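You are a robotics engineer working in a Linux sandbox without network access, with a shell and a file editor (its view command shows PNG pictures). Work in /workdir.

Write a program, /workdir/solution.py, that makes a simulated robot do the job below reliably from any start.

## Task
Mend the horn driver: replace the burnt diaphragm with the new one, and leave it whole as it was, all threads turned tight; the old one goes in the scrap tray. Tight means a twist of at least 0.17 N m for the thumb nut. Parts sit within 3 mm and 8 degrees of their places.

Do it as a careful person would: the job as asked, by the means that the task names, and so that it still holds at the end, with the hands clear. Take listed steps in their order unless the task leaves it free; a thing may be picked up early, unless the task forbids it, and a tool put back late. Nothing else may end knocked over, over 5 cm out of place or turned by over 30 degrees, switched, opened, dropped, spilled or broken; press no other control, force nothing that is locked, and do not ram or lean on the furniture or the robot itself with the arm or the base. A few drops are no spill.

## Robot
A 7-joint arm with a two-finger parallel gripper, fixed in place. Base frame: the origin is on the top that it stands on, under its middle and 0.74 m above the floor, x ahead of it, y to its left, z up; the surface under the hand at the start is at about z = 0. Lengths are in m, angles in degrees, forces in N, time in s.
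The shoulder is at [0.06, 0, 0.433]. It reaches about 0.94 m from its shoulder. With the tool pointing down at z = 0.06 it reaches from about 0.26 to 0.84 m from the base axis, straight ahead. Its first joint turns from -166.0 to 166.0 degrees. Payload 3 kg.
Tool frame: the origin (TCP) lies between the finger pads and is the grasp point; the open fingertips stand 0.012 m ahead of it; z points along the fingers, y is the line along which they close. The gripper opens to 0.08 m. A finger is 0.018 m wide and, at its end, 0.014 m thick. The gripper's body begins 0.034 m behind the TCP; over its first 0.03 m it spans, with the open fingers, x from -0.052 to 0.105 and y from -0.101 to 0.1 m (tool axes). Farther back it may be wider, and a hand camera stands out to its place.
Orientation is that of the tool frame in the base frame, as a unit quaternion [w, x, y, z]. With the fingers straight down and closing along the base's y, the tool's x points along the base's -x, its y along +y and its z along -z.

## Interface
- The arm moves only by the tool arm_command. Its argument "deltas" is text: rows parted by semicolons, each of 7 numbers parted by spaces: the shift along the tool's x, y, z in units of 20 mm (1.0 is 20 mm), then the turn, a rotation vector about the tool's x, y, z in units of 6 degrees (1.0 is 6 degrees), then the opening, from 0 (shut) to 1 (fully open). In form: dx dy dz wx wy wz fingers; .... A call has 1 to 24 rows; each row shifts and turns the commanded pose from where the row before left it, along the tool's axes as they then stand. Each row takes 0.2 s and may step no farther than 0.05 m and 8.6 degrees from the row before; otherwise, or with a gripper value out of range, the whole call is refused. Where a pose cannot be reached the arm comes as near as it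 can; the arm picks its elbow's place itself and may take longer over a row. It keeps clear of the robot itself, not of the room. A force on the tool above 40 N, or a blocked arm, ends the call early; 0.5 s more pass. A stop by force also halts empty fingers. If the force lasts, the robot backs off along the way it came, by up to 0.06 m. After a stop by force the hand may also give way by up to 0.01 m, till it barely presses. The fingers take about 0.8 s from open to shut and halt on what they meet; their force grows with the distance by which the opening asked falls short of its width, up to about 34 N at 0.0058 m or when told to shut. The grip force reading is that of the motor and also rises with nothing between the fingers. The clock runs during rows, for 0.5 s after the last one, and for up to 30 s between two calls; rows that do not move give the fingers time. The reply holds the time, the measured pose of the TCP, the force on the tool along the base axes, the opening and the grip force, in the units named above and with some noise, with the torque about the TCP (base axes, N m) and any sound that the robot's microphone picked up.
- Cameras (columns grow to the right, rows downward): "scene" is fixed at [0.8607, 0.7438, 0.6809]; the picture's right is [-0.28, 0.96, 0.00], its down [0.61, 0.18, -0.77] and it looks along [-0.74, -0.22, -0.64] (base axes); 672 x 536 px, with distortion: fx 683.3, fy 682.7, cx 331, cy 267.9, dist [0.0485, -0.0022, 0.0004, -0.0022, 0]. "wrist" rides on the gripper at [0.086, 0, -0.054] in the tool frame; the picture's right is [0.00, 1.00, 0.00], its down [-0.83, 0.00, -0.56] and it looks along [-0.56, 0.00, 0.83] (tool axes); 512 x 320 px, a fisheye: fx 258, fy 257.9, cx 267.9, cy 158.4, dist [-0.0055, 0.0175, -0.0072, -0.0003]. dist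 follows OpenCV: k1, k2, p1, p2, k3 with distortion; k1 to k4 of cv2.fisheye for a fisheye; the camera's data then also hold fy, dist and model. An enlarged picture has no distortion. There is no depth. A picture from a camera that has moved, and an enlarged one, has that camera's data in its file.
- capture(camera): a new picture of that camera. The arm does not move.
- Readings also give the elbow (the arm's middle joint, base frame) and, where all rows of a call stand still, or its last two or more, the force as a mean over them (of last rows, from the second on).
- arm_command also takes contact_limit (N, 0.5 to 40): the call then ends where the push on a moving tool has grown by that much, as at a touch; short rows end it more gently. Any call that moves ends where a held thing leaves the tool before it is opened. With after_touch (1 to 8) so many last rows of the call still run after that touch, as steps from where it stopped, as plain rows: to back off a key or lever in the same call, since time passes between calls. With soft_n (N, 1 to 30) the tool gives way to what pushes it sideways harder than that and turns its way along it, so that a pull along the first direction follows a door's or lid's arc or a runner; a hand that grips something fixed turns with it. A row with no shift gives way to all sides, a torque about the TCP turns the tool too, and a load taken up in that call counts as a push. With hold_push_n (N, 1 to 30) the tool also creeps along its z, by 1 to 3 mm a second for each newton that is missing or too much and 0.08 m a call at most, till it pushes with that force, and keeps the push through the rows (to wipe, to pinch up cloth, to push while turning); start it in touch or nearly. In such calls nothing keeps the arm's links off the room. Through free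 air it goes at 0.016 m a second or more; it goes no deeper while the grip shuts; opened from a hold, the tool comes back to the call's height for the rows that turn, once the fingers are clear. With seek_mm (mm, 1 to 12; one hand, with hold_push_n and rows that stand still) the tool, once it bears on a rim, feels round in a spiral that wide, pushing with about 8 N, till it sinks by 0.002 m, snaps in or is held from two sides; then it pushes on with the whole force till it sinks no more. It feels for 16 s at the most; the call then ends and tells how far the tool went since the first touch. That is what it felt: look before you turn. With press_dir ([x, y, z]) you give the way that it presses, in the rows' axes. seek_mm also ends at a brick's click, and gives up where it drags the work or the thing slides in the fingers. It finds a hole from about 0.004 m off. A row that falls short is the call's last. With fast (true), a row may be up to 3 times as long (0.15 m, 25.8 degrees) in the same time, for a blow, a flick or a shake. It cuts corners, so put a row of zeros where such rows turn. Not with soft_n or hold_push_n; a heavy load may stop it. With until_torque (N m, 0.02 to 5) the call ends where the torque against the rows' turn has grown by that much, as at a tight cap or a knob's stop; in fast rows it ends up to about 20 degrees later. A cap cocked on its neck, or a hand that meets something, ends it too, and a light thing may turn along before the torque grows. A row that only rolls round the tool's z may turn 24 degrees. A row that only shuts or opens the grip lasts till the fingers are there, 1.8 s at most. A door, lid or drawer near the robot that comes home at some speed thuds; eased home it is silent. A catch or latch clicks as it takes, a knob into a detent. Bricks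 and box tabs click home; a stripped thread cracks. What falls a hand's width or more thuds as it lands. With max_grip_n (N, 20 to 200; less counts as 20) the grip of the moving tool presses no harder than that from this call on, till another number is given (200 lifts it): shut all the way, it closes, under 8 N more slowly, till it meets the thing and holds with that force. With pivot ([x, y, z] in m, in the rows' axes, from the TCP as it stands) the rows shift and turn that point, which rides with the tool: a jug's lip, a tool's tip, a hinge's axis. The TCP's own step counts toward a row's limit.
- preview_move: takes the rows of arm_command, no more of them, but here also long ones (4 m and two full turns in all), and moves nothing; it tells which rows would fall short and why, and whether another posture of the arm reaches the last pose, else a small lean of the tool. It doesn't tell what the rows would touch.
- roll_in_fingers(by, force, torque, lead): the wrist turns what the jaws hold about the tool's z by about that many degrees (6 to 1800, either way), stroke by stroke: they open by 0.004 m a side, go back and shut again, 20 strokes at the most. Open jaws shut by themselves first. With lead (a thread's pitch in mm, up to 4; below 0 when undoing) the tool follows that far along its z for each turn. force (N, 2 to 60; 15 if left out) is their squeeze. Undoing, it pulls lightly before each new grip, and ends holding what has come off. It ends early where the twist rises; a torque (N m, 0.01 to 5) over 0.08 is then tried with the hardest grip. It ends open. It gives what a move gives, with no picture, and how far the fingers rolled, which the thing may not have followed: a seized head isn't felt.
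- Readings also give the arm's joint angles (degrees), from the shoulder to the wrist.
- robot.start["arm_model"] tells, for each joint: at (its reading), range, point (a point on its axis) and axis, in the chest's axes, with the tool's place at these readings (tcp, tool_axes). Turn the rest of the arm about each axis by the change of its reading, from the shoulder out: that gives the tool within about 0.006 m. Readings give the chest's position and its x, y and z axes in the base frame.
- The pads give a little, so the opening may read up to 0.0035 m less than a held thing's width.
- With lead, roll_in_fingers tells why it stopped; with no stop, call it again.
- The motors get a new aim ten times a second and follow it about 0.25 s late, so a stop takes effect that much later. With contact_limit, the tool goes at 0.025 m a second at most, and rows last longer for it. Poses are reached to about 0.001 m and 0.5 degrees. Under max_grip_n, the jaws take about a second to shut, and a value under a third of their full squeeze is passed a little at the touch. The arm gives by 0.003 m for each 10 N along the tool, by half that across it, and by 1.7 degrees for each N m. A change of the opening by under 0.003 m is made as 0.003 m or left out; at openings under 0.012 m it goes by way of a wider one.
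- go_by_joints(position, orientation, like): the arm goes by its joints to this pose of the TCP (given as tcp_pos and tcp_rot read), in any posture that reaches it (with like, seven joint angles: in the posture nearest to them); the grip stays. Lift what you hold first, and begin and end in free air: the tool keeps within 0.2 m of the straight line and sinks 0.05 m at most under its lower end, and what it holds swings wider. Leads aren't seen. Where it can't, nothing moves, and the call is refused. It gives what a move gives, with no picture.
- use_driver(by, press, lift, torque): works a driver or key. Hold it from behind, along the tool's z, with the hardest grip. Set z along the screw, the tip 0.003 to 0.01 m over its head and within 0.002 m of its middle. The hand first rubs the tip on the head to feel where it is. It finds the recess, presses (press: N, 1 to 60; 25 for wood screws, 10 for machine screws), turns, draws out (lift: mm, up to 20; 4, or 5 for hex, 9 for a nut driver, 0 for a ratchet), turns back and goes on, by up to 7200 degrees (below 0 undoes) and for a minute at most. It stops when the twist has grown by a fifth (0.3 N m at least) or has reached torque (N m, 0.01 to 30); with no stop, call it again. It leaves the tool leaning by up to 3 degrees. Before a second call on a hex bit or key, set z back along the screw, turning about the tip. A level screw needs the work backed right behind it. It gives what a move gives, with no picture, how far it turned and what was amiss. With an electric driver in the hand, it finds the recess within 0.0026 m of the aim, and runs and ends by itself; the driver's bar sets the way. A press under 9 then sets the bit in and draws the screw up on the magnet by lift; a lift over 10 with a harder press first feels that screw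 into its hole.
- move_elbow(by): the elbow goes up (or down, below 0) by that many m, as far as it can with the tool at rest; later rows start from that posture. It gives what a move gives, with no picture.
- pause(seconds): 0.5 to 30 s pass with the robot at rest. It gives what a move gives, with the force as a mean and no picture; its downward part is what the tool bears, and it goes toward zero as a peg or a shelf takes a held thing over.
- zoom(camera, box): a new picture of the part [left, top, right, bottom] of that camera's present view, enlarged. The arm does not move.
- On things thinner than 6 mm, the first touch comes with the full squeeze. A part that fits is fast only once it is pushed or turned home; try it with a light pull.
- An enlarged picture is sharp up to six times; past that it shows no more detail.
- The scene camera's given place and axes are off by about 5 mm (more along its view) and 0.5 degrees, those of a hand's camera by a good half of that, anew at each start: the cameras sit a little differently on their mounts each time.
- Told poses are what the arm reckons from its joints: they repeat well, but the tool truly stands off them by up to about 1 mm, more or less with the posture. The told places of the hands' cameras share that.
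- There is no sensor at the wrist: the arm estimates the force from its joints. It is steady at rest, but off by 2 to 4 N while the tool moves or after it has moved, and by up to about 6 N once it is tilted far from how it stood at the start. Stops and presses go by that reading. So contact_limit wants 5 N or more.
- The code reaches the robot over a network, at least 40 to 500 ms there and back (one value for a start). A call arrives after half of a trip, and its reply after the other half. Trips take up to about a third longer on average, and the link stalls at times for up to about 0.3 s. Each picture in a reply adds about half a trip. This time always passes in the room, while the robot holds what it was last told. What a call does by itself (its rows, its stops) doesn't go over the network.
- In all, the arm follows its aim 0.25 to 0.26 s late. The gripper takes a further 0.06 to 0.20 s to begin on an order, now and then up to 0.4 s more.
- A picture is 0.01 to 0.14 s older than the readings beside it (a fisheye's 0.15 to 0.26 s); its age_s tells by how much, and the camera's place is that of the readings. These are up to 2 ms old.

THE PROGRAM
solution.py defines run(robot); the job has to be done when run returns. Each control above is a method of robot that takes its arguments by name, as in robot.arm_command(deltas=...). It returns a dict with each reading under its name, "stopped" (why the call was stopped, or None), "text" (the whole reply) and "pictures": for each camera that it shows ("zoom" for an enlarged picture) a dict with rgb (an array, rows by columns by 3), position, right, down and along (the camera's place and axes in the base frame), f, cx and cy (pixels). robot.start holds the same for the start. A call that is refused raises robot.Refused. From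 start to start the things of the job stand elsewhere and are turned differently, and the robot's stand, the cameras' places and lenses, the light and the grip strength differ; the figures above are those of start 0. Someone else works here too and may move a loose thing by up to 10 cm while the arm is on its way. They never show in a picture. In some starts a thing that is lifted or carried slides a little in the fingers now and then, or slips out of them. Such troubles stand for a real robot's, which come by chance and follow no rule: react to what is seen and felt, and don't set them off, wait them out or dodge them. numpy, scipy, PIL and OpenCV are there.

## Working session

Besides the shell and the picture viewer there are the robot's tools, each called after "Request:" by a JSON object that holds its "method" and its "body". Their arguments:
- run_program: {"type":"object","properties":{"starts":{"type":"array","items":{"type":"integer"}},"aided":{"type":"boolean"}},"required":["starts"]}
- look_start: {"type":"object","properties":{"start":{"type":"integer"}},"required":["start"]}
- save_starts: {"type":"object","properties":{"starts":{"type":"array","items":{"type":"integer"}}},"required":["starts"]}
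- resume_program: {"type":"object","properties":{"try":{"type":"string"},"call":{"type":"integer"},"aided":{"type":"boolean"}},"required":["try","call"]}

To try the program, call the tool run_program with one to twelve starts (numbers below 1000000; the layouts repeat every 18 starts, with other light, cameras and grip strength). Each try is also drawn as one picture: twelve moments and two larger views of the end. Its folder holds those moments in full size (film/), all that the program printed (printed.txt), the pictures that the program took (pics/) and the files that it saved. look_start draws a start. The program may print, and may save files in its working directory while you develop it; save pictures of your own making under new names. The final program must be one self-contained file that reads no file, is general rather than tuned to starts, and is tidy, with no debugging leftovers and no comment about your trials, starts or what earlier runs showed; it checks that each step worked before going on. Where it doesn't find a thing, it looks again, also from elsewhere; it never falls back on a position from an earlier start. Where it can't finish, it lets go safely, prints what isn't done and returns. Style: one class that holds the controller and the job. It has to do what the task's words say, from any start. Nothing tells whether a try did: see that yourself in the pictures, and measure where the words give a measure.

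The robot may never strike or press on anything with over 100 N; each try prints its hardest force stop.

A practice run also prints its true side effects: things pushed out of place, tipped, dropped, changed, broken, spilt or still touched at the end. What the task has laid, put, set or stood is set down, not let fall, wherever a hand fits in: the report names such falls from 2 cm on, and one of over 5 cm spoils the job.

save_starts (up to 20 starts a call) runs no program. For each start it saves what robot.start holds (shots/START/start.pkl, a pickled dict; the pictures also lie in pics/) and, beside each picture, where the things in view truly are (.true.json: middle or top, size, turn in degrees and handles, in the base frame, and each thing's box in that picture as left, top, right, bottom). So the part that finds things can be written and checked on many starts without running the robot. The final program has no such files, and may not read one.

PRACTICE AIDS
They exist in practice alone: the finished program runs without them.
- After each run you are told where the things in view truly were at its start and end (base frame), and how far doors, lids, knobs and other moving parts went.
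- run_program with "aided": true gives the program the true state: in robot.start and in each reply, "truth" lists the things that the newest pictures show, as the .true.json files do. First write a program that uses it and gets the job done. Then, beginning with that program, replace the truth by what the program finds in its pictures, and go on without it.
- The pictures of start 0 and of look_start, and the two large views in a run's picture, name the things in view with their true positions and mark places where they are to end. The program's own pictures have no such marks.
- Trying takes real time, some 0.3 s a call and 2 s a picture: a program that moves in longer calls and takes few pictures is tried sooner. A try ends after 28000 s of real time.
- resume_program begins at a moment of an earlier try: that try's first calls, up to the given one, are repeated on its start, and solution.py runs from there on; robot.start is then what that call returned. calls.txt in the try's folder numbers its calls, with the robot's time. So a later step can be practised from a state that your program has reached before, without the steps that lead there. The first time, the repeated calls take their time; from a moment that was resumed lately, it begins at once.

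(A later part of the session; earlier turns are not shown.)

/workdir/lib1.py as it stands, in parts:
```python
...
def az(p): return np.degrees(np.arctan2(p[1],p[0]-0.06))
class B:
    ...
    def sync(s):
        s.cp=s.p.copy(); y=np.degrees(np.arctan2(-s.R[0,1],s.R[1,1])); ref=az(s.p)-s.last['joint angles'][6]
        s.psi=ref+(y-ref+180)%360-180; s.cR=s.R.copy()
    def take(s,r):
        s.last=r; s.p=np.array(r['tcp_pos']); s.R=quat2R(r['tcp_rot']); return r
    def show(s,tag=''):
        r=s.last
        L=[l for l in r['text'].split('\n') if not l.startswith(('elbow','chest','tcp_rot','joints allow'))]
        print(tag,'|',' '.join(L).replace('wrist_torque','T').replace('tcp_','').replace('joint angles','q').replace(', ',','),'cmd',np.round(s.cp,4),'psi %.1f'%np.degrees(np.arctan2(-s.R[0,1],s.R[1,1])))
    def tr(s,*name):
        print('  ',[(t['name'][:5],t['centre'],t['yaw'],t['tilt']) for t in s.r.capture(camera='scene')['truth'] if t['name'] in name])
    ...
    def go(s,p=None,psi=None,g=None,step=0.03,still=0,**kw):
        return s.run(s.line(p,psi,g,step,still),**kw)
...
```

Request:
{"method": "resume_program", "body": {"try": "012_start4", "call": 220, "aided": true}}

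```text
start 4: the program crashed; ended at 629 s after 26 calls; force stops 0; side effects: hd nut2 is still touched; picture: runs/013_start4/film.png
truly, at the start (base frame, m): new diaphragm middle [0.321, -0.637, 0.007], turned -81.0 degrees; driver cover middle [0.22, -0.4, 0.063], turned 90.0 degrees; thumb nut middle [0.174, -0.4, 0.073], turned 90.0 degrees; thumb nut middle [0.243, -0.44, 0.073], turned 90.0 degrees; thumb nut middle [0.243, -0.36, 0.073], turned 90.0 degrees; scrap top [0.2, -0.1, 0.004], turned 86.0 degrees; driver magnet middle [0.22, -0.4, 0.033], turned 90.0 degrees; cork rest middle [0.286, -0.562, 0.009], turned 72.0 degrees; driver leaflet middle [-0.088, -0.45, 0.133], turned 95.0 degrees
truly, at the end (base frame, m): new diaphragm middle [0.321, -0.637, 0.007], turned -81.0 degrees; driver cover middle [0.221, -0.396, 0.063], turned 91.0 degrees; thumb nut middle [0.38, -0.4, 0.016], turned -5.0 degrees; thumb nut middle [0.379, -0.33, 0.016], turned -125.0 degrees; thumb nut middle [0.244, -0.355, 0.078], turned 90.0 degrees; scrap top [0.2, -0.1, 0.004], turned 86.0 degrees; driver magnet middle [0.222, -0.396, 0.033], turned 91.0 degrees; cork rest middle [0.286, -0.562, 0.009], turned 72.0 degrees; scrap tray middle [0.2, -0.1, 0.014], turned 86.0 degrees; driver leaflet middle [-0.088, -0.45, 0.133], turned 95.0 degrees
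red one cmd [ 0.2433 -0.3579  0.0911] psi 101.6
nut (0, -1.5) end [ 0.2434 -0.3583  0.0913] F [1.2, 2.6, -2.6] stop
   seek | time_s: 602.4 pos: [0.2443,-0.3571,0.0912] force: [-1.2,-0.1,4.9] mean force: [0.55,0.85,4.22] T: [0.09,0.03,0.22] opening: 0.0239 grip_force: 38.6 q: [-83.2,28.3,10.9,147.2,-47.6,7.5,-124.8] the tool went since the first touch: [0.001,0.001,-0.0003] stops so far: 2,the hardest at 40 N cmd [ 0.2434 -0.3583  0.0913] psi 98.8
nut (-2.5, 0) end [ 0.242  -0.3555  0.0909] F [-0.4, 5.0, 0.4] stop
nut (0, 3) end [ 0.244  -0.3564  0.0914] F [0.5, 6.5, -3.2] stop
   seek | time_s: 618.0 pos: [0.244,-0.3564,0.0914] force: [-0.8,4.9,-2.5] mean force: [0.12,2.99,4.73] T: [0.03,0.0,0.09] opening: 0.0239 grip_force: 39.1 q: [-83.4,28.4,10.7,147.3,-49.3,6.8,-126.9] the tool went since the first touch: [0.0,0.0,0.0] stops so far: 2,the hardest at 40 N stopped in row 4: it sank and bears again,or is held from two sides; the commanded pose is now the measured one cmd [ 0.244  -0.3564  0.0914] psi 102.1
nut (0, 0) end [ 0.2436 -0.3585  0.0934] F [1.7, 0.9, -2.3] stop
   seek | time_s: 627.9 pos: [0.2444,-0.3566,0.0917] force: [0.7,-1.1,-1.4] mean force: [1.02,1.08,4.64] T: [0.1,-0.07,0.12] opening: 0.0239 grip_force: 39.1 q: [-84.4,28.3,12.0,147.2,-48.3,8.0,-128.1] the tool went since the first touch: [0.0001,0.0,0.0] stops so far: 2,the hardest at 40 N stopped in row 4: it sank and bears again,or is held from two sides; the commanded pose is now the measured one cmd [ 0.2444 -0.3566  0.0917] psi 102.3
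Traceback (most recent call last):
  File "solution.py", line 64, in run
    b.run([(P,b.psi,0)]+[(P,hi-24*j,0) for j in range(1,11)],until_torque=0.12); b.show('stroke%d'%k)
    ~~~~~^^^^^^^^^^^^^^^^^^^^^^^^^^^^^^^^^^^^^^^^^^^^^^^^^^^^^^^^^^^^^^^^^^^^^^
  File "solution.py", line 32, in run
    s.take(s.r.arm_command(deltas=';'.join(' '.join('%.5f'%v for v in r) for r in rows[k:k+24]),**kw))
           ~~~~~~~~~~~~~~~^^^^^^^^^^^^^^^^^^^^^^^^^^^^^^^^^^^^^^^^^^^^^^^^^^^^^^^^^^^^^^^^^^^^^^^^^^^
Refused: row 2 steps farther than a row can; nothing moved
```

```bash
cd /workdir && d=$(ls -d runs/* | tail -1); echo $d; sed -E 's/ q: \[[^]]*\]//; s/mean force: \[[^]]*\]//; s/stops so far: 2,the hardest at 40 N//; s/cmd \[[^]]*\]//; s/time_s: //; s/the commanded pose.*(got|one)//' $d/printed.txt | cut -c1-300 | head -70; tail -1 $d/calls.txt
```

```text
runs/013_start4
grip | 555.7 pos: [0.3783,-0.2611,0.0271] force: [0.9,2.2,-0.4]  T: [-0.16,0.02,0.22] opening: 0.0239 grip_force: 39.3   psi 5.8
over | 561.1 pos: [0.2425,-0.359,0.1099] force: [0.6,1.7,-2.4] T: [-0.16,0.01,0.16] opening: 0.0239 grip_force: 39.1   psi 102.1
   [('thumb', [0.38, -0.4, 0.016], -5.0, 0), ('thumb', [0.379, -0.33, 0.016], -125.0, 0), ('thumb', [0.242, -0.359, 0.098], 93.0, 0)]
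nut (1.5, 0) end [ 0.2435 -0.3597  0.0914] F [1.2, -1.0, -2.7] stop
   seek | 578.9 pos: [0.2433,-0.3579,0.0911] force: [1.5,0.3,-0.5]  T: [-0.08,0.14,0.14] opening: 0.0239 grip_force: 39.1 the tool went since the first touch: [-0.0006,0.0018,-0.0002]  stopped in row 4: it sank and bears again,or is held from two sides;   psi 101.6
nut (0, -1.5) end [ 0.2434 -0.3583  0.0913] F [1.2, 2.6, -2.6] stop
   seek | 602.4 pos: [0.2443,-0.3571,0.0912] force: [-1.2,-0.1,4.9]  T: [0.09,0.03,0.22] opening: 0.0239 grip_force: 38.6 the tool went since the first touch: [0.001,0.001,-0.0003]   psi 98.8
nut (-2.5, 0) end [ 0.242  -0.3555  0.0909] F [-0.4, 5.0, 0.4] stop
nut (0, 3) end [ 0.244  -0.3564  0.0914] F [0.5, 6.5, -3.2] stop
   seek | 618.0 pos: [0.244,-0.3564,0.0914] force: [-0.8,4.9,-2.5]  T: [0.03,0.0,0.09] opening: 0.0239 grip_force: 39.1 the tool went since the first touch: [0.0,0.0,0.0]  stopped in row 4: it sank and bears again,or is held from two sides;   psi 102.1
nut (0, 0) end [ 0.2436 -0.3585  0.0934] F [1.7, 0.9, -2.3] stop
   seek | 627.9 pos: [0.2444,-0.3566,0.0917] force: [0.7,-1.1,-1.4]  T: [0.1,-0.07,0.12] opening: 0.0239 grip_force: 39.1 the tool went since the first touch: [0.0001,0.0,0.0]  stopped in row 4: it sank and bears again,or is held from two sides;   psi 102.3
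Traceback (most recent call last):
  File "solution.py", line 64, in run
    b.run([(P,b.psi,0)]+[(P,hi-24*j,0) for j in range(1,11)],until_torque=0.12); b.show('stroke%d'%k)
    ~~~~~^^^^^^^^^^^^^^^^^^^^^^^^^^^^^^^^^^^^^^^^^^^^^^^^^^^^^^^^^^^^^^^^^^^^^^
  File "solution.py", line 32, in run
    s.take(s.r.arm_command(deltas=';'.join(' '.join('%.5f'%v for v in r) for r in rows[k:k+24]),**kw))
           ~~~~~~~~~~~~~~~^^^^^^^^^^^^^^^^^^^^^^^^^^^^^^^^^^^^^^^^^^^^^^^^^^^^^^^^^^^^^^^^^^^^^^^^^^^
Refused: row 2 steps farther than a row can; nothing moved
245 627.9 s arm_command
```

```bash
cd /workdir && cat lib1.py > solution.py; cat >> solution.py <<'E'
def run(robot):
    b=B(robot)
    xy=b.p[:2].copy(); hi=b.psi; lo=hi-240
    z0=b.p[2]
    for k in range(14):
        z=max(0.0885,z0-0.0015-k*0.00067); P=[*xy,z]
        b.run([(P,hi,0)]+[(P,hi-24*j,0) for j in range(1,11)],until_torque=0.12); b.show('stroke%d'%k)
        if k%3==2: b.tr('thumb nut','driver magnet')
        if b.last['stopped']: break
        b.run([(P,lo,0.42)]+[(P,lo+24*j,0.42) for j in range(1,11)]+[(P,hi,0)])
    b.tr('thumb nut','driver magnet')
    b.go(g=0.42); b.go([*xy,0.0885],hi-60)
    for tq in (0.2,0.3,0.4,0.6):
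        b.take(robot.roll_in_fingers(by=120,lead=1.0,force=30,torque=tq)); b.sync(); b.g=0.45; b.show('roll %s'%tq); b.tr('thumb nut','driver magnet')
    print('\n'*3+'.'*1500)
E
```

```text
(no output)
```

Request:
{"method": "resume_program", "body": {"try": "013_start4", "call": 245, "aided": true}}

```text
start 4: the program ran to its end; ended at 700 s after 12 calls; force stops 0; side effects: none; picture: runs/014_start4/film.png
truly, at the start (base frame, m): new diaphragm middle [0.321, -0.637, 0.007], turned -81.0 degrees; driver cover middle [0.22, -0.4, 0.063], turned 90.0 degrees; thumb nut middle [0.174, -0.4, 0.073], turned 90.0 degrees; thumb nut middle [0.243, -0.44, 0.073], turned 90.0 degrees; thumb nut middle [0.243, -0.36, 0.073], turned 90.0 degrees; scrap top [0.2, -0.1, 0.004], turned 86.0 degrees; driver magnet middle [0.22, -0.4, 0.033], turned 90.0 degrees; cork rest middle [0.286, -0.562, 0.009], turned 72.0 degrees; driver leaflet middle [-0.088, -0.45, 0.133], turned 95.0 degrees
truly, at the end (base frame, m): driver cover middle [0.221, -0.396, 0.063], turned 91.0 degrees; thumb nut middle [0.38, -0.4, 0.016], turned -5.0 degrees; thumb nut middle [0.379, -0.33, 0.016], turned -125.0 degrees; thumb nut middle [0.244, -0.355, 0.077], turned -32.0 degrees; scrap top [0.2, -0.1, 0.004], turned 86.0 degrees; driver magnet middle [0.222, -0.396, 0.033], turned 91.0 degrees; cork rest middle [0.286, -0.562, 0.009], turned 72.0 degrees; scrap tray middle [0.2, -0.1, 0.014], turned 86.0 degrees; driver leaflet middle [-0.088, -0.45, 0.133], turned 95.0 degrees
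033], 91.0, 0)]
roll 0.4 | time_s: 675.8 pos: [0.2436,-0.3555,0.0888] force: [-0.8,0.7,-0.2] mean force: [-0.8,0.78,-0.22] T: [-0.08,-0.11,0.14] opening: 0.0382 grip_force: 0.1 q: [-27.6,31.6,-22.5,144.9,64.3,12.7,87.0] stops so far: 2,the hardest at 40 N fingers rolled: 120.0 strokes: 2 cmd [ 0.2436 -0.3555  0.0888] psi 162.2
   [('thumb', [0.38, -0.4, 0.016], -5.0, 0), ('thumb', [0.379, -0.33, 0.016], -125.0, 0), ('thumb', [0.244, -0.355, 0.077], 88.0, 0), ('drive', [0.222, -0.396, 0.033], 91.0, 0)]
roll 0.6 | time_s: 698.8 pos: [0.2437,-0.3555,0.0887] force: [0.8,0.4,-1.0] mean force: [0.82,0.4,-0.92] T: [0.05,-0.04,0.28] opening: 0.0382 grip_force: 0.0 q: [-25.6,32.1,-24.2,144.7,65.5,13.5,86.5] stops so far: 2,the hardest at 40 N fingers rolled: 120.0 strokes: 2 cmd [ 0.2437 -0.3555  0.0887] psi 162.2
   [('thumb', [0.38, -0.4, 0.016], -5.0, 0), ('thumb', [0.379, -0.33, 0.016], -125.0, 0), ('thumb', [0.244, -0.355, 0.077], -32.0, 0), ('drive', [0.222, -0.396, 0.033], 91.0, 0)]



.........................................................................................................................................................................................................................................................................................................................................................................................................................................................................................................................................................................................................................................................................................................................................................................................................................................................................................................................................................................................................................................................................................................................................................................................................................................................................................................................................................................................................................................................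...................................................................................................
```

```bash
cd /workdir && cat > pr.sh <<'E'
d=$(ls -d runs/* | tail -1); echo $d; sed -E "s/ q: \[[^]]*\]//; s/mean force: \[[^]]*\]//; s/stops so far: 2,the hardest at 40 N//; s/cmd \[[^]]*\]//; s/time_s: //; s/the commanded pose.*(got|one)//; s/\('thumb', \[0.3[78][^)]*\),//g; /^\.*$/d" $d/printed.txt | cut -c1-${1:-300} | head -70; tail -1 $d/calls.txt; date
E
sh pr.sh
```

```text
runs/014_start4
stroke0 | 629.4 pos: [0.2441,-0.3567,0.0916] force: [-0.8,-0.7,0.5] T: [0.2,0.08,0.13] opening: 0.0239 grip_force: 39.0  stopped in row 3: the torque grew by the amount asked;   psi 99.7
   [  ('thumb', [0.244, -0.355, 0.078], 88.0, 0), ('drive', [0.222, -0.396, 0.033], 91.0, 0)]
roll 0.2 | 643.4 pos: [0.2439,-0.3545,0.0898] force: [0.5,0.4,-1.4]  T: [0.07,0.06,0.0] opening: 0.0382 grip_force: 0.1  fingers rolled: 120.0 strokes: 2  psi -77.8
   [  ('thumb', [0.244, -0.355, 0.078], -32.0, 0), ('drive', [0.222, -0.396, 0.033], 91.0, 0)]
roll 0.3 | 652.6 pos: [0.2451,-0.3557,0.0893] force: [1.0,1.9,-1.6]  T: [-0.14,-0.02,0.17] opening: 0.0382 grip_force: 0.0  fingers rolled: 120.0 strokes: 2  psi 162.2
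   [  ('thumb', [0.244, -0.355, 0.078], -152.0, 0), ('drive', [0.222, -0.396, 0.033], 91.0, 0)]
roll 0.4 | 675.8 pos: [0.2436,-0.3555,0.0888] force: [-0.8,0.7,-0.2]  T: [-0.08,-0.11,0.14] opening: 0.0382 grip_force: 0.1  fingers rolled: 120.0 strokes: 2  psi 162.2
   [  ('thumb', [0.244, -0.355, 0.077], 88.0, 0), ('drive', [0.222, -0.396, 0.033], 91.0, 0)]
roll 0.6 | 698.8 pos: [0.2437,-0.3555,0.0887] force: [0.8,0.4,-1.0]  T: [0.05,-0.04,0.28] opening: 0.0382 grip_force: 0.0  fingers rolled: 120.0 strokes: 2  psi 162.2
   [  ('thumb', [0.244, -0.355, 0.077], -32.0, 0), ('drive', [0.222, -0.396, 0.033], 91.0, 0)]
257 699.2 s capture
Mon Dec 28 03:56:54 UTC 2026
```

```bash
cd /workdir && cat lib1.py > solution.py; cat >> solution.py <<'E'
def run(robot):
    b=B(robot); b.g=0.42
    xy=b.p[:2].copy(); lo=az(xy)-75; hi=lo+240
    P=[*xy,0.0885]
    b.go(P,hi+10); b.run([(P,hi,0.42)]+[(P,hi,0)])
    for k in range(14):
        b.run([(P,hi-24*j,0) for j in range(1,11)],until_torque=0.12); b.show('stroke%d'%k)
        if k%3==2 or b.last['stopped']: b.tr('thumb nut','driver magnet')
        if b.last['stopped']: break
        b.run([(P,lo,0.42)]+[(P,lo+24*j,0.42) for j in range(1,11)]+[(P,hi+10,0.42),(P,hi+10,0.42),(P,hi,0.42),(P,hi,0)]); b.show('  back')
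    b.go(g=0.42); b.go([*xy,0.0885],hi-60)
    for tq in (0.1,0.2,0.3,0.4,0.6):
        b.take(robot.roll_in_fingers(by=120,lead=1.0,force=30,torque=tq)); b.sync(); b.g=0.45; b.show('roll %s'%tq); b.tr('thumb nut','driver magnet')
    print('\n'*3+'.'*1500)
E
```

```text
(no output)
```

Request:
{"method": "resume_program", "body": {"try": "014_start4", "call": 257, "aided": true}}

```text
start 4: the program ran to its end; ended at 805 s after 17 calls; force stops 0; side effects: hd cover is still touched; picture: runs/015_start4/film.png
truly, at the start (base frame, m): new diaphragm middle [0.321, -0.637, 0.007], turned -81.0 degrees; driver cover middle [0.22, -0.4, 0.063], turned 90.0 degrees; thumb nut middle [0.174, -0.4, 0.073], turned 90.0 degrees; thumb nut middle [0.243, -0.44, 0.073], turned 90.0 degrees; thumb nut middle [0.243, -0.36, 0.073], turned 90.0 degrees; scrap top [0.2, -0.1, 0.004], turned 86.0 degrees; driver magnet middle [0.22, -0.4, 0.033], turned 90.0 degrees; cork rest middle [0.286, -0.562, 0.009], turned 72.0 degrees; driver leaflet middle [-0.088, -0.45, 0.133], turned 95.0 degrees
truly, at the end (base frame, m): driver cover middle [0.221, -0.396, 0.063], turned 91.0 degrees; thumb nut middle [0.38, -0.4, 0.016], turned -5.0 degrees; thumb nut middle [0.379, -0.33, 0.016], turned -125.0 degrees; thumb nut middle [0.244, -0.355, 0.075], turned 72.0 degrees; scrap top [0.2, -0.1, 0.004], turned 86.0 degrees; driver magnet middle [0.222, -0.395, 0.033], turned 91.0 degrees; cork rest middle [0.286, -0.562, 0.009], turned 72.0 degrees; scrap tray middle [0.2, -0.1, 0.014], turned 86.0 degrees; driver leaflet middle [-0.088, -0.45, 0.133], turned 95.0 degrees
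.033], 91.0, 0)]
roll 0.4 | time_s: 780.5 pos: [0.2443,-0.3553,0.0863] force: [0.7,0.9,0.4] mean force: [0.72,0.9,0.39] T: [0.18,-0.03,0.18] opening: 0.0382 grip_force: 0.1 q: [-26.0,32.5,-23.7,144.4,66.8,13.5,85.2] stops so far: 2,the hardest at 40 N fingers rolled: 120.0 strokes: 2 cmd [ 0.2443 -0.3553  0.0863] psi 162.3
   [('thumb', [0.38, -0.4, 0.016], -5.0, 0), ('thumb', [0.379, -0.33, 0.016], -125.0, 0), ('thumb', [0.244, -0.355, 0.076], -168.0, 0), ('drive', [0.222, -0.395, 0.033], 91.0, 0)]
roll 0.6 | time_s: 803.6 pos: [0.2447,-0.3554,0.0862] force: [0.3,1.7,-1.9] mean force: [0.26,1.84,-1.88] T: [-0.08,-0.03,-0.01] opening: 0.0382 grip_force: 0.0 q: [-24.7,32.9,-24.8,144.2,68.1,13.9,84.5] stops so far: 2,the hardest at 40 N fingers rolled: 120.0 strokes: 2 cmd [ 0.2447 -0.3554  0.0862] psi 162.2
   [('thumb', [0.38, -0.4, 0.016], -5.0, 0), ('thumb', [0.379, -0.33, 0.016], -125.0, 0), ('thumb', [0.244, -0.355, 0.075], 72.0, 0), ('drive', [0.222, -0.395, 0.033], 91.0, 0)]



.........................................................................................................................................................................................................................................................................................................................................................................................................................................................................................................................................................................................................................................................................................................................................................................................................................................................................................................................................................................................................................................................................................................................................................................................................................................................................................................................................................................................................................................................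...................................................................................................
```

```bash
cd /workdir && sh pr.sh 360
```

```text
runs/015_start4
stroke0 | 712.4 pos: [0.2442,-0.3553,0.0883] force: [3.1,-0.1,-1.5] T: [-0.02,0.07,0.14] opening: 0.024 grip_force: 39.2  stopped in row 2: the torque grew by the amount asked;   psi 86.4
   [  ('thumb', [0.244, -0.355, 0.077], -48.0, 0), ('drive', [0.222, -0.396, 0.033], 91.0, 0)]
roll 0.1 | 725.7 pos: [0.2438,-0.3551,0.0876] force: [0.8,0.8,-1.2]  T: [0.0,0.0,-0.04] opening: 0.0382 grip_force: 0.0  fingers rolled: 120.0 strokes: 2  psi -77.3
   [  ('thumb', [0.244, -0.355, 0.077], -168.0, 0), ('drive', [0.222, -0.395, 0.033], 91.0, 0)]
roll 0.2 | 734.9 pos: [0.2443,-0.3556,0.0873] force: [0.7,-0.3,-0.7]  T: [0.17,-0.05,0.17] opening: 0.0382 grip_force: 0.1  fingers rolled: 120.0 strokes: 2  psi 162.4
   [  ('thumb', [0.244, -0.355, 0.076], 72.0, 0), ('drive', [0.222, -0.395, 0.033], 91.0, 0)]
roll 0.3 | 757.6 pos: [0.2442,-0.3553,0.0864] force: [1.3,0.7,-1.0]  T: [0.02,-0.03,0.2] opening: 0.0382 grip_force: 0.0  fingers rolled: 120.0 strokes: 2  psi 162.4
   [  ('thumb', [0.244, -0.355, 0.076], -48.0, 0), ('drive', [0.222, -0.395, 0.033], 91.0, 0)]
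roll 0.4 | 780.5 pos: [0.2443,-0.3553,0.0863] force: [0.7,0.9,0.4]  T: [0.18,-0.03,0.18] opening: 0.0382 grip_force: 0.1  fingers rolled: 120.0 strokes: 2  psi 162.3
   [  ('thumb', [0.244, -0.355, 0.076], -168.0, 0), ('drive', [0.222, -0.395, 0.033], 91.0, 0)]
roll 0.6 | 803.6 pos: [0.2447,-0.3554,0.0862] force: [0.3,1.7,-1.9]  T: [-0.08,-0.03,-0.01] opening: 0.0382 grip_force: 0.0  fingers rolled: 120.0 strokes: 2  psi 162.2
   [  ('thumb', [0.244, -0.355, 0.075], 72.0, 0), ('drive', [0.222, -0.395, 0.033], 91.0, 0)]
274 804.1 s capture
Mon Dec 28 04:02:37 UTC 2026
```

```bash
cd /workdir && cat lib1.py > solution.py; cat >> solution.py <<'E'
def run(robot):
    b=B(robot); b.g=0.42
    xy=np.array([0.2442,-0.3553]); lo=az(xy)-75; hi=lo+240
    P=[*xy,0.0888]
    b.go(P); b.go(P,hi); b.run([(P,hi,0)])
    for k in range(3):
        ang=np.cumsum([4,8,12,16,20,20,20,20,20,20,20,20,16,12,8,4]) if k else np.cumsum([24]*10)
        b.run([(P,hi-a,0) for a in ang],until_torque=[0.3,0.25,0.2][k]); b.show('stroke%d'%k)
        b.tr('thumb nut')
        b.run([(P,b.psi,0.42)]); b.go(P,hi); b.run([(P,hi,0)])
    for s in range(2):
      for k in range(24):
        b.run([(P,b.psi-5,0),(P,b.psi-10,0),(P,b.psi-10,0)]); r=b.last
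        T=robot.zoom(camera='wrist',box=[200,200,320,320])['truth']
        print('%.1f'%np.degrees(np.arctan2(-b.R[0,1],b.R[1,1])),r['wrist_torque'][2],r['force'],r['stopped'],[(t['centre'][2],t['yaw']) for t in T if t['name'] in('thumb nut','driver magnet','driver cover') and t['centre'][2]>0.03],r.get('sound'))
        if r['wrist_torque'][2]>0.55: return
      b.run([(P,b.psi,0.42)]); b.go(P,hi); b.run([(P,hi,0)])
E
```

```text
(no output)
```

Request:
{"method": "resume_program", "body": {"try": "015_start4", "call": 274, "aided": true}}

```text
start 4: the program ran to its end; ended at 990 s after 125 calls; force stops 0; side effects: hd nut2 is still touched; picture: runs/016_start4/film.png
truly, at the start (base frame, m): new diaphragm middle [0.321, -0.637, 0.007], turned -81.0 degrees; driver cover middle [0.22, -0.4, 0.063], turned 90.0 degrees; thumb nut middle [0.174, -0.4, 0.073], turned 90.0 degrees; thumb nut middle [0.243, -0.44, 0.073], turned 90.0 degrees; thumb nut middle [0.243, -0.36, 0.073], turned 90.0 degrees; scrap top [0.2, -0.1, 0.004], turned 86.0 degrees; driver magnet middle [0.22, -0.4, 0.033], turned 90.0 degrees; cork rest middle [0.286, -0.562, 0.009], turned 72.0 degrees; driver leaflet middle [-0.088, -0.45, 0.133], turned 95.0 degrees
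truly, at the end (base frame, m): new diaphragm middle [0.321, -0.637, 0.007], turned -81.0 degrees; driver cover middle [0.221, -0.396, 0.063], turned 91.0 degrees; thumb nut middle [0.38, -0.4, 0.016], turned -5.0 degrees; thumb nut middle [0.379, -0.33, 0.016], turned -125.0 degrees; thumb nut middle [0.244, -0.355, 0.073], turned 145.0 degrees; scrap top [0.2, -0.1, 0.004], turned 86.0 degrees; driver magnet middle [0.222, -0.395, 0.033], turned 91.0 degrees; cork rest middle [0.286, -0.562, 0.009], turned 72.0 degrees; scrap tray middle [0.2, -0.1, 0.014], turned 86.0 degrees; driver leaflet middle [-0.088, -0.45, 0.133], turned 95.0 degrees
.073, 75.0), (0.033, 91.0)] None
-97.4 0.04 [0.9, -1.7, -5.2] None [(0.063, 91.0), (0.073, 65.0), (0.033, 91.0)] None
-107.4 0.1 [-0.1, -3.3, -4.8] None [(0.063, 91.0), (0.073, 55.0), (0.033, 91.0)] None
-117.4 0.06 [0.0, -4.0, -4.8] None [(0.063, 91.0), (0.073, 45.0), (0.033, 91.0)] None
-127.3 0.13 [-1.3, -3.8, -6.2] None [(0.063, 91.0), (0.073, 35.0), (0.033, 91.0)] None
-137.4 0.13 [0.4, -2.7, -6.0] None [(0.063, 91.0), (0.073, 25.0), (0.033, 91.0)] None
92.4 0.05 [0.9, 0.8, -2.1] None [(0.063, 91.0), (0.073, 15.0), (0.033, 91.0)] None
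82.6 0.26 [1.3, 0.5, -1.0] None [(0.063, 91.0), (0.073, 5.0), (0.033, 91.0)] None
72.4 0.11 [0.1, 1.3, -0.6] None [(0.063, 91.0), (0.073, -5.0), (0.033, 91.0)] None
62.4 0.17 [1.3, 2.2, -1.0] None [(0.063, 91.0), (0.073, -15.0), (0.033, 91.0)] None
52.7 0.11 [0.4, -0.4, -1.4] None [(0.063, 91.0), (0.073, -25.0), (0.033, 91.0)] None
42.3 0.09 [1.6, 0.1, -2.5] None [(0.063, 91.0), (0.073, -35.0), (0.033, 91.0)] None
32.6 0.15 [1.0, 1.5, -0.8] None [(0.063, 91.0), (0.073, -45.0), (0.033, 91.0)] None
22.7 0.11 [1.4, 1.2, -1.5] None [(0.063, 91.0), (0.073, -55.0), (0.033, 91.0)] None
12.4 0.12 [0.9, 1.8, -0.6] None [(0.063, 91.0), (0.073, -65.0), (0.033, 91.0)] None
2.5 0.26 [0.9, 1.1, 0.1] None [(0.063, 91.0), (0.073, -75.0), (0.033, 91.0)] None
-7.5 0.11 [1.0, 0.8, -2.0] None [(0.063, 91.0), (0.073, -85.0), (0.033, 91.0)] None
-17.6 0.13 [1.6, 1.0, -1.6] None [(0.063, 91.0), (0.073, -95.0), (0.033, 91.0)] None
-27.3 0.12 [0.8, 0.2, -1.2] None [(0.063, 91.0), (0.073, -105.0), (0.033, 91.0)] None
-37.7 0.04 [1.2, 0.8, -0.8] None [(0.063, 91.0), (0.073, -115.0), (0.033, 91.0)] None
-47.4 0.0 [1.6, 0.5, -0.7] None [(0.063, 91.0), (0.073, -125.0), (0.033, 91.0)] None
-57.3 -0.1 [1.0, 1.6, 1.3] None [(0.063, 91.0), (0.073, -135.0), (0.033, 91.0)] None
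-67.4 0.02 [2.6, 1.4, -1.2] None [(0.063, 91.0), (0.073, -145.0), (0.033, 91.0)] None
-77.5 0.02 [1.8, 0.8, -1.7] None [(0.063, 91.0), (0.073, -155.0), (0.033, 91.0)] None
-87.6 0.17 [1.9, 0.7, -1.5] None [(0.063, 91.0), (0.073, -165.0), (0.033, 91.0)] None
-97.5 0.15 [0.7, 0.0, -1.0] None [(0.063, 91.0), (0.073, -175.0), (0.033, 91.0)] None
-107.6 0.1 [1.6, -0.5, -1.1] None [(0.063, 91.0), (0.073, 175.0), (0.033, 91.0)] None
-117.5 0.05 [0.6, -0.5, -1.9] None [(0.063, 91.0), (0.073, 165.0), (0.033, 91.0)] None
-127.4 -0.03 [0.4, 1.9, -1.4] None [(0.063, 91.0), (0.073, 155.0), (0.033, 91.0)] None
-137.4 -0.03 [0.0, 0.5, -2.3] None [(0.063, 91.0), (0.073, 145.0), (0.033, 91.0)] None
```

```bash
cd /workdir && sh pr.sh 260 | head -36
```

```text
runs/016_start4
stroke0 | 820.2 pos: [0.244,-0.3552,0.0881] force: [0.5,2.0,-2.3] T: [-0.07,0.09,0.16] opening: 0.0239 grip_force: 39.2   psi -137.8
   [  ('thumb', [0.244, -0.355, 0.075], -169.0, 0)]
stroke1 | 836.7 pos: [0.244,-0.3554,0.0882] force: [0.3,1.8,-1.7] T: [0.04,-0.05,0.17] opening: 0.024 grip_force: 39.0   psi -137.8
   [  ('thumb', [0.244, -0.355, 0.074], -49.0, 0)]
stroke2 | 850.9 pos: [0.244,-0.3555,0.0884] force: [2.1,0.4,-0.3] T: [0.07,0.13,0.04] opening: 0.0239 grip_force: 38.7  stopped in row 6: the torque grew by the amount asked;   psi 55.4
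   [  ('thumb', [0.244, -0.355, 0.074], -96.0, 0)]
92.4 0.21 [1.7, -0.1, -0.7] None [(0.063, 91.0), (0.074, -106.0), (0.033, 91.0)] None
82.5 0.18 [2.3, 1.5, -0.9] None [(0.063, 91.0), (0.074, -116.0), (0.033, 91.0)] None
72.6 0.14 [1.4, 1.1, -1.2] None [(0.063, 91.0), (0.074, -125.0), (0.033, 91.0)] None
62.5 0.11 [1.6, 2.4, -1.1] None [(0.063, 91.0), (0.074, -136.0), (0.033, 91.0)] None
52.7 0.19 [0.8, 1.0, -1.0] None [(0.063, 91.0), (0.074, -145.0), (0.033, 91.0)] None
42.5 0.06 [3.0, 0.9, -0.5] None [(0.063, 91.0), (0.074, -156.0), (0.033, 91.0)] None
32.7 -0.01 [1.9, -0.1, -1.6] None [(0.063, 91.0), (0.074, -165.0), (0.033, 91.0)] None
22.7 0.09 [2.2, 0.4, 0.1] None [(0.063, 91.0), (0.074, -175.0), (0.033, 91.0)] None
12.4 0.29 [1.3, 0.0, -2.2] None [(0.063, 91.0), (0.074, 174.0), (0.033, 91.0)] None
2.6 0.17 [0.5, 1.0, -2.3] None [(0.063, 91.0), (0.074, 165.0), (0.033, 91.0)] None
-7.3 0.08 [0.8, 1.4, -1.3] None [(0.063, 91.0), (0.074, 155.0), (0.033, 91.0)] None
-17.6 0.03 [1.6, -0.3, -0.5] None [(0.063, 91.0), (0.074, 144.0), (0.033, 91.0)] None
-27.5 0.05 [1.6, 0.4, -4.5] None [(0.063, 91.0), (0.074, 134.0), (0.033, 91.0)] None
-37.6 0.16 [1.4, 2.3, -5.4] None [(0.063, 91.0), (0.074, 124.0), (0.033, 91.0)] None
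-47.4 0.05 [0.4, 0.4, -5.9] None [(0.063, 91.0), (0.074, 115.0), (0.033, 91.0)] None
-57.4 0.1 [0.7, -2.8, -5.7] None [(0.063, 91.0), (0.074, 105.0), (0.033, 91.0)] None
-67.6 0.16 [0.5, -3.5, -5.9] None [(0.063, 91.0), (0.074, 94.0), (0.033, 91.0)] None
-77.3 0.2 [-0.7, -3.8, -5.2] None [(0.063, 91.0), (0.073, 85.0), (0.033, 91.0)] None
-87.4 0.09 [0.8, -2.7, -6.8] None [(0.063, 91.0), (0.073, 75.0), (0.033, 91.0)] None
-97.4 0.04 [0.9, -1.7, -5.2] None [(0.063, 91.0), (0.073, 65.0), (0.033, 91.0)] None
-107.4 0.1 [-0.1, -3.3, -4.8] None [(0.063, 91.0), (0.073, 55.0), (0.033, 91.0)] None
-117.4 0.06 [0.0, -4.0, -4.8] None [(0.063, 91.0), (0.073, 45.0), (0.033, 91.0)] None
-127.3 0.13 [-1.3, -3.8, -6.2] None [(0.063, 91.0), (0.073, 35.0), (0.033, 91.0)] None
-137.4 0.13 [0.4, -2.7, -6.0] None [(0.063, 91.0), (0.073, 25.0), (0.033, 91.0)] None
92.4 0.05 [0.9, 0.8, -2.1] None [(0.063, 91.0), (0.073, 15.0), (0.033, 91.0)] None
82.6 0.26 [1.3, 0.5, -1.0] None [(0.063, 91.0), (0.073, 5.0), (0.033, 91.0)] None
72.4 0.11 [0.1, 1.3, -0.6] None [(0.063, 91.0), (0.073, -5.0), (0.033, 91.0)] None
62.4 0.17 [1.3, 2.2, -1.0] None [(0.063, 91.0), (0.073, -15.0), (0.033, 91.0)] None
52.7 0.11 [0.4, -0.4, -1.4] None [(0.063, 91.0), (0.073, -25.0), (0.033, 91.0)] None
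```

```bash
cd /workdir && tail -2 runs/016_start4/calls.txt; cat lib1.py > solution.py; cat >> solution.py <<'E'
def run(robot):
    b=B(robot); b.g=0.42
    xy=np.array([0.2442,-0.3553]); lo=az(xy)-75; hi=lo+240
    P=[*xy,0.0888]
    b.go(P); b.go(P,hi); b.run([(P,hi,0)])
    for k in range(36):
        b.run([(P,b.psi-2.5,0),(P,b.psi-5,0),(P,b.psi-5,0)]); r=b.last
        pic=robot.zoom(camera='wrist',box=[200,200,320,320]); T=pic['truth']; e=pic['pictures']['zoom']['right']
        print('%.1f %.2f'%(b.psi,np.degrees(np.arctan2(-e[0],e[1]))),r['wrist_torque'][2],r['force'],r['stopped'],[(t['centre'][2],t['yaw']) for t in T if t['name'] in('thumb nut','driver magnet') and t['centre'][2]>0.03],r['opening'],r.get('sound'),r.get('heard'))
    print(r['text'])
E
```

```text
398 987.9 s arm_command
399 989.3 s arm_command
```

Request:
{"method": "resume_program", "body": {"try": "016_start4", "call": 399, "aided": true}}

```text
start 4: the program ran to its end; ended at 1074 s after 75 calls; force stops 0; side effects: hd nut2 is still touched; picture: runs/017_start4/film.png
truly, at the start (base frame, m): new diaphragm middle [0.321, -0.637, 0.007], turned -81.0 degrees; driver cover middle [0.22, -0.4, 0.063], turned 90.0 degrees; thumb nut middle [0.174, -0.4, 0.073], turned 90.0 degrees; thumb nut middle [0.243, -0.44, 0.073], turned 90.0 degrees; thumb nut middle [0.243, -0.36, 0.073], turned 90.0 degrees; scrap top [0.2, -0.1, 0.004], turned 86.0 degrees; driver magnet middle [0.22, -0.4, 0.033], turned 90.0 degrees; cork rest middle [0.286, -0.562, 0.009], turned 72.0 degrees; driver leaflet middle [-0.088, -0.45, 0.133], turned 95.0 degrees
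truly, at the end (base frame, m): new diaphragm middle [0.321, -0.637, 0.007], turned -81.0 degrees; driver cover middle [0.221, -0.396, 0.063], turned 91.0 degrees; thumb nut middle [0.38, -0.4, 0.016], turned -5.0 degrees; thumb nut middle [0.379, -0.33, 0.016], turned -125.0 degrees; thumb nut middle [0.244, -0.355, 0.072], turned 65.0 degrees; scrap top [0.2, -0.1, 0.004], turned 86.0 degrees; driver magnet middle [0.222, -0.395, 0.033], turned 91.0 degrees; cork rest middle [0.286, -0.562, 0.009], turned 72.0 degrees; scrap tray middle [0.2, -0.1, 0.014], turned 86.0 degrees; driver leaflet middle [-0.088, -0.45, 0.133], turned 95.0 degrees
, 80.0), (0.033, 91.0)] 0.0238 None None
32.4 32.72 0.34 [2.2, 0.1, 0.0] None [(0.073, 76.0), (0.033, 91.0)] 0.0239 None None
27.4 27.47 0.26 [0.8, -0.4, -0.1] None [(0.073, 76.0), (0.033, 91.0)] 0.0238 None None
22.4 22.55 0.33 [0.5, 1.3, 0.8] None [(0.073, 76.0), (0.033, 91.0)] 0.0238 None None
17.4 17.78 0.43 [1.2, 0.0, -1.1] None [(0.073, 75.0), (0.033, 91.0)] 0.0238 None None
12.4 12.79 0.56 [0.1, -0.4, -2.0] None [(0.073, 73.0), (0.033, 91.0)] 0.0238 None None
7.4 7.69 0.31 [1.3, 1.7, 0.8] None [(0.073, 70.0), (0.033, 91.0)] 0.0236 None None
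2.4 2.73 0.26 [2.4, 1.4, -1.4] None [(0.072, 70.0), (0.033, 91.0)] 0.0239 None None
-2.6 -2.58 0.23 [0.3, 1.9, -0.8] None [(0.072, 70.0), (0.033, 91.0)] 0.0238 None None
-7.6 -7.40 0.36 [1.4, 1.5, 0.3] None [(0.073, 69.0), (0.033, 91.0)] 0.0238 None None
-12.6 -12.26 0.36 [-0.1, 0.6, -1.0] None [(0.072, 69.0), (0.033, 91.0)] 0.0238 None None
-17.6 -17.18 0.42 [1.8, 1.4, -0.9] None [(0.072, 69.0), (0.033, 91.0)] 0.0236 None None
-22.6 -22.33 0.47 [2.4, 0.4, -0.4] None [(0.072, 68.0), (0.033, 91.0)] 0.0239 None None
-27.6 -27.72 0.3 [1.6, 2.5, -1.3] None [(0.072, 68.0), (0.033, 91.0)] 0.0236 None None
-32.6 -32.64 0.57 [1.6, 0.9, -2.3] None [(0.072, 68.0), (0.033, 91.0)] 0.0238 None None
-37.6 -37.17 0.54 [3.3, 0.1, -1.3] None [(0.072, 68.0), (0.033, 91.0)] 0.0238 None None
-42.6 -42.41 0.54 [3.9, 2.1, -0.2] None [(0.073, 67.0), (0.033, 91.0)] 0.0238 None None
-47.6 -47.48 0.48 [2.9, 2.9, -1.3] None [(0.072, 67.0), (0.033, 91.0)] 0.0238 None None
-52.6 -52.50 0.16 [-0.6, 0.9, 2.0] None [(0.072, 67.0), (0.033, 91.0)] 0.0238 None None
-57.6 -57.36 0.4 [0.7, 0.2, -0.9] None [(0.072, 66.0), (0.033, 91.0)] 0.0238 None None
-62.6 -62.04 0.63 [1.5, 1.1, -1.1] None [(0.072, 66.0), (0.033, 91.0)] 0.0238 None None
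-67.6 -67.30 0.41 [1.8, 0.9, -1.9] None [(0.072, 65.0), (0.033, 91.0)] 0.0238 None None
-72.6 -72.45 0.29 [1.4, 1.7, 0.4] None [(0.072, 65.0), (0.033, 91.0)] 0.0238 None None
-77.6 -77.51 0.2 [0.4, 2.1, 0.4] None [(0.072, 65.0), (0.033, 91.0)] 0.0238 None None
time_s: 1073.5
tcp_pos: [0.2444, -0.3555, 0.0895]
tcp_rot: [0.001, 0.625, 0.78, 0.0]
force: [0.4, 2.1, 0.4]
wrist_torque: [0.02, -0.16, 0.2]
opening: 0.0238
grip_force: 39.2
joint angles: [-49.3, 27.8, -5.5, 148.9, 36.6, 4.2, -13.3]
elbow: [0.1972, -0.1719, 0.674]
joints allow a turn about the tool's z of: [160.0, -280.0]
chest position: [0.0, -0.0002, 0.433]
chest axes: [[1.0, 0.0, 0.0], [0.0, 1.0, 0.0], [0.0, 0.0, 1.0]]
stops so far: 2, the hardest at 40 N
```

```bash
cd /workdir && sh pr.sh 260 | head -26
```

```text
runs/017_start4
97.4 97.44 0.08 [-2.8, 1.6, 0.4] None [(0.073, 140.0), (0.033, 91.0)] 0.0238 None None
92.4 92.23 0.13 [-2.3, 0.7, -0.1] None [(0.073, 134.0), (0.033, 91.0)] 0.0238 None None
87.4 87.53 0.18 [-2.9, 1.9, -1.1] None [(0.073, 130.0), (0.033, 91.0)] 0.0238 None None
82.4 82.47 0.14 [-2.5, 2.4, -0.5] None [(0.073, 125.0), (0.033, 91.0)] 0.0238 None None
77.4 77.43 0.19 [-3.4, 1.4, -2.0] None [(0.073, 120.0), (0.033, 91.0)] 0.0238 None None
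72.4 72.55 0.22 [-2.5, 1.3, 0.0] None [(0.073, 115.0), (0.033, 91.0)] 0.0238 None None
67.4 67.49 0.23 [-2.0, 0.7, 0.7] None [(0.073, 110.0), (0.033, 91.0)] 0.0238 None None
62.4 62.43 0.24 [-2.5, 0.8, -0.6] None [(0.073, 105.0), (0.033, 91.0)] 0.0238 None None
57.4 57.44 0.21 [-3.2, 0.4, 0.3] None [(0.073, 100.0), (0.033, 91.0)] 0.0238 None None
52.4 52.52 0.28 [-3.5, 0.7, -1.2] None [(0.073, 95.0), (0.033, 91.0)] 0.0238 None None
47.4 47.25 0.22 [-5.1, 0.9, 0.0] None [(0.073, 90.0), (0.033, 91.0)] 0.0238 None None
42.4 42.51 0.3 [-3.2, 1.8, 1.1] None [(0.073, 85.0), (0.033, 91.0)] 0.0238 None None
37.4 37.45 0.24 [1.0, -0.5, -0.7] None [(0.073, 80.0), (0.033, 91.0)] 0.0238 None None
32.4 32.72 0.34 [2.2, 0.1, 0.0] None [(0.073, 76.0), (0.033, 91.0)] 0.0239 None None
27.4 27.47 0.26 [0.8, -0.4, -0.1] None [(0.073, 76.0), (0.033, 91.0)] 0.0238 None None
22.4 22.55 0.33 [0.5, 1.3, 0.8] None [(0.073, 76.0), (0.033, 91.0)] 0.0238 None None
17.4 17.78 0.43 [1.2, 0.0, -1.1] None [(0.073, 75.0), (0.033, 91.0)] 0.0238 None None
12.4 12.79 0.56 [0.1, -0.4, -2.0] None [(0.073, 73.0), (0.033, 91.0)] 0.0238 None None
7.4 7.69 0.31 [1.3, 1.7, 0.8] None [(0.073, 70.0), (0.033, 91.0)] 0.0236 None None
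2.4 2.73 0.26 [2.4, 1.4, -1.4] None [(0.072, 70.0), (0.033, 91.0)] 0.0239 None None
-2.6 -2.58 0.23 [0.3, 1.9, -0.8] None [(0.072, 70.0), (0.033, 91.0)] 0.0238 None None
-7.6 -7.40 0.36 [1.4, 1.5, 0.3] None [(0.073, 69.0), (0.033, 91.0)] 0.0238 None None
-12.6 -12.26 0.36 [-0.1, 0.6, -1.0] None [(0.072, 69.0), (0.033, 91.0)] 0.0238 None None
-17.6 -17.18 0.42 [1.8, 1.4, -0.9] None [(0.072, 69.0), (0.033, 91.0)] 0.0236 None None
-22.6 -22.33 0.47 [2.4, 0.4, -0.4] None [(0.072, 68.0), (0.033, 91.0)] 0.0239 None None
```

```bash
cd /workdir && cat lib1.py > solution.py; cat >> solution.py <<'E'
def run(robot):
    b=B(robot); b.g=0.42
    xy=np.array([0.2442,-0.3553]); lo=az(xy)-75; hi=lo+240
    P=[*xy,0.0895]
    b.go(P); b.go(P,hi)
    for tq in (None,0.1,0.17,0.17,0.25,0.35,0.5,1.0):
        kw={} if tq is None else dict(torque=tq)
        r=b.take(robot.roll_in_fingers(by=150,lead=1.0,force=20,**kw)); b.sync(); b.g=0.45; b.show('roll %s'%tq)
        T=robot.zoom(camera='wrist',box=[200,200,320,320])['truth']
        print([(t['centre'][2],t['yaw']) for t in T if t['name'] in('thumb nut','driver magnet') and t['centre'][2]>0.03])
        b.go(P)
    print('\n'*3+'.'*1500)
E
```

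```text
(no output)
```

Request:
{"method": "resume_program", "body": {"try": "016_start4", "call": 399, "aided": true}}

```text
start 4: the program ran to its end; ended at 1131 s after 26 calls; force stops 0; side effects: none; picture: runs/018_start4/film.png
truly, at the start (base frame, m): new diaphragm middle [0.321, -0.637, 0.007], turned -81.0 degrees; driver cover middle [0.22, -0.4, 0.063], turned 90.0 degrees; thumb nut middle [0.174, -0.4, 0.073], turned 90.0 degrees; thumb nut middle [0.243, -0.44, 0.073], turned 90.0 degrees; thumb nut middle [0.243, -0.36, 0.073], turned 90.0 degrees; scrap top [0.2, -0.1, 0.004], turned 86.0 degrees; driver magnet middle [0.22, -0.4, 0.033], turned 90.0 degrees; cork rest middle [0.286, -0.562, 0.009], turned 72.0 degrees; driver leaflet middle [-0.088, -0.45, 0.133], turned 95.0 degrees
truly, at the end (base frame, m): new diaphragm middle [0.321, -0.637, 0.007], turned -81.0 degrees; driver cover middle [0.221, -0.396, 0.063], turned 91.0 degrees; thumb nut middle [0.38, -0.4, 0.016], turned -5.0 degrees; thumb nut middle [0.379, -0.33, 0.016], turned -125.0 degrees; thumb nut middle [0.244, -0.355, 0.073], turned 74.0 degrees; scrap top [0.2, -0.1, 0.004], turned 86.0 degrees; driver magnet middle [0.222, -0.395, 0.033], turned 91.0 degrees; cork rest middle [0.286, -0.562, 0.009], turned 72.0 degrees; scrap tray middle [0.2, -0.1, 0.014], turned 86.0 degrees; driver leaflet middle [-0.088, -0.45, 0.133], turned 95.0 degrees
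s: [0.2433,-0.3534,0.0893] force: [1.1,1.7,-0.4] mean force: [1.23,1.48,-0.47] T: [-0.11,0.09,0.21] opening: 0.0382 grip_force: 0.0 q: [-48.8,27.8,-5.3,148.9,40.6,4.2,16.1] stops so far: 2,the hardest at 40 N fingers rolled: 150.0 strokes: 2 cmd [ 0.2433 -0.3534  0.0893] psi -110.2
[(0.073, 76.0), (0.033, 91.0)]
roll 0.5 | time_s: 1109.6 pos: [0.2439,-0.355,0.0901] force: [1.7,0.9,-0.8] mean force: [2.24,0.8,-0.82] T: [0.16,0.13,0.15] opening: 0.0382 grip_force: 0.0 q: [-38.2,29.0,-13.8,146.9,51.3,8.2,38.6] stops so far: 2,the hardest at 40 N fingers rolled: 150.0 strokes: 3 cmd [ 0.2439 -0.355   0.0901] psi -139.9
[(0.073, 75.0), (0.033, 91.0)]
roll 1.0 | time_s: 1128.4 pos: [0.2448,-0.3546,0.0896] force: [1.4,1.1,0.4] mean force: [1.26,0.95,0.48] T: [-0.07,-0.03,0.1] opening: 0.0382 grip_force: 0.1 q: [-31.8,30.4,-18.8,145.5,60.9,10.9,61.3] stops so far: 2,the hardest at 40 N fingers rolled: 150.0 strokes: 2 cmd [ 0.2448 -0.3546  0.0896] psi -169.9
[(0.073, 74.0), (0.033, 91.0)]



.........................................................................................................................................................................................................................................................................................................................................................................................................................................................................................................................................................................................................................................................................................................................................................................................................................................................................................................................................................................................................................................................................................................................................................................................................................................................................................................................................................................................................................................................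...................................................................................................
```

```bash
cd /workdir && sh pr.sh 400 | head -26
```

```text
runs/018_start4
roll None | 1014.1 pos: [0.244,-0.3551,0.0898] force: [0.0,0.2,-1.2]  T: [0.1,-0.12,0.0] opening: 0.0377 grip_force: 0.0  fingers rolled: 68.0 strokes: 3 stopped: it turns too hard,or the strokes slip,at about 0.37 N m  psi 95.1
[(0.073, 83.0), (0.033, 91.0)]
roll 0.1 | 1028.3 pos: [0.244,-0.3553,0.0895] force: [2.2,2.0,-1.1]  T: [-0.13,0.16,0.21] opening: 0.0382 grip_force: 0.0  fingers rolled: 1.0 strokes: 2 stopped: the twist at the wrist rose to the torque asked for  psi 93.9
[(0.073, 82.0), (0.033, 91.0)]
roll 0.17 | 1043.2 pos: [0.2439,-0.3554,0.0893] force: [1.8,0.2,0.1]  T: [0.02,0.01,0.14] opening: 0.0382 grip_force: 0.1  fingers rolled: 2.0 strokes: 2 stopped: the twist at the wrist rose to the torque asked for  psi 91.0
[(0.073, 80.0), (0.033, 91.0)]
roll 0.17 | 1057.4 pos: [0.2437,-0.3557,0.089] force: [1.8,0.1,-2.0]  T: [0.03,-0.01,0.19] opening: 0.0382 grip_force: 0.1  fingers rolled: 2.0 strokes: 2 stopped: the twist at the wrist rose to the torque asked for  psi 87.6
[(0.073, 78.0), (0.033, 91.0)]
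roll 0.25 | 1074.9 pos: [0.2439,-0.355,0.0898] force: [1.1,2.2,0.0]  T: [-0.11,0.01,0.13] opening: 0.0382 grip_force: 0.0  fingers rolled: 42.0 strokes: 2 stopped: the twist at the wrist rose to the torque asked for  psi 39.6
[(0.073, 78.0), (0.033, 91.0)]
roll 0.35 | 1088.9 pos: [0.2433,-0.3534,0.0893] force: [1.1,1.7,-0.4]  T: [-0.11,0.09,0.21] opening: 0.0382 grip_force: 0.0  fingers rolled: 150.0 strokes: 2  psi -110.2
[(0.073, 76.0), (0.033, 91.0)]
roll 0.5 | 1109.6 pos: [0.2439,-0.355,0.0901] force: [1.7,0.9,-0.8]  T: [0.16,0.13,0.15] opening: 0.0382 grip_force: 0.0  fingers rolled: 150.0 strokes: 3  psi -139.9
[(0.073, 75.0), (0.033, 91.0)]
roll 1.0 | 1128.4 pos: [0.2448,-0.3546,0.0896] force: [1.4,1.1,0.4]  T: [-0.07,-0.03,0.1] opening: 0.0382 grip_force: 0.1  fingers rolled: 150.0 strokes: 2  psi -169.9
[(0.073, 74.0), (0.033, 91.0)]
425 1131.0 s arm_command
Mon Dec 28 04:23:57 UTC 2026
```

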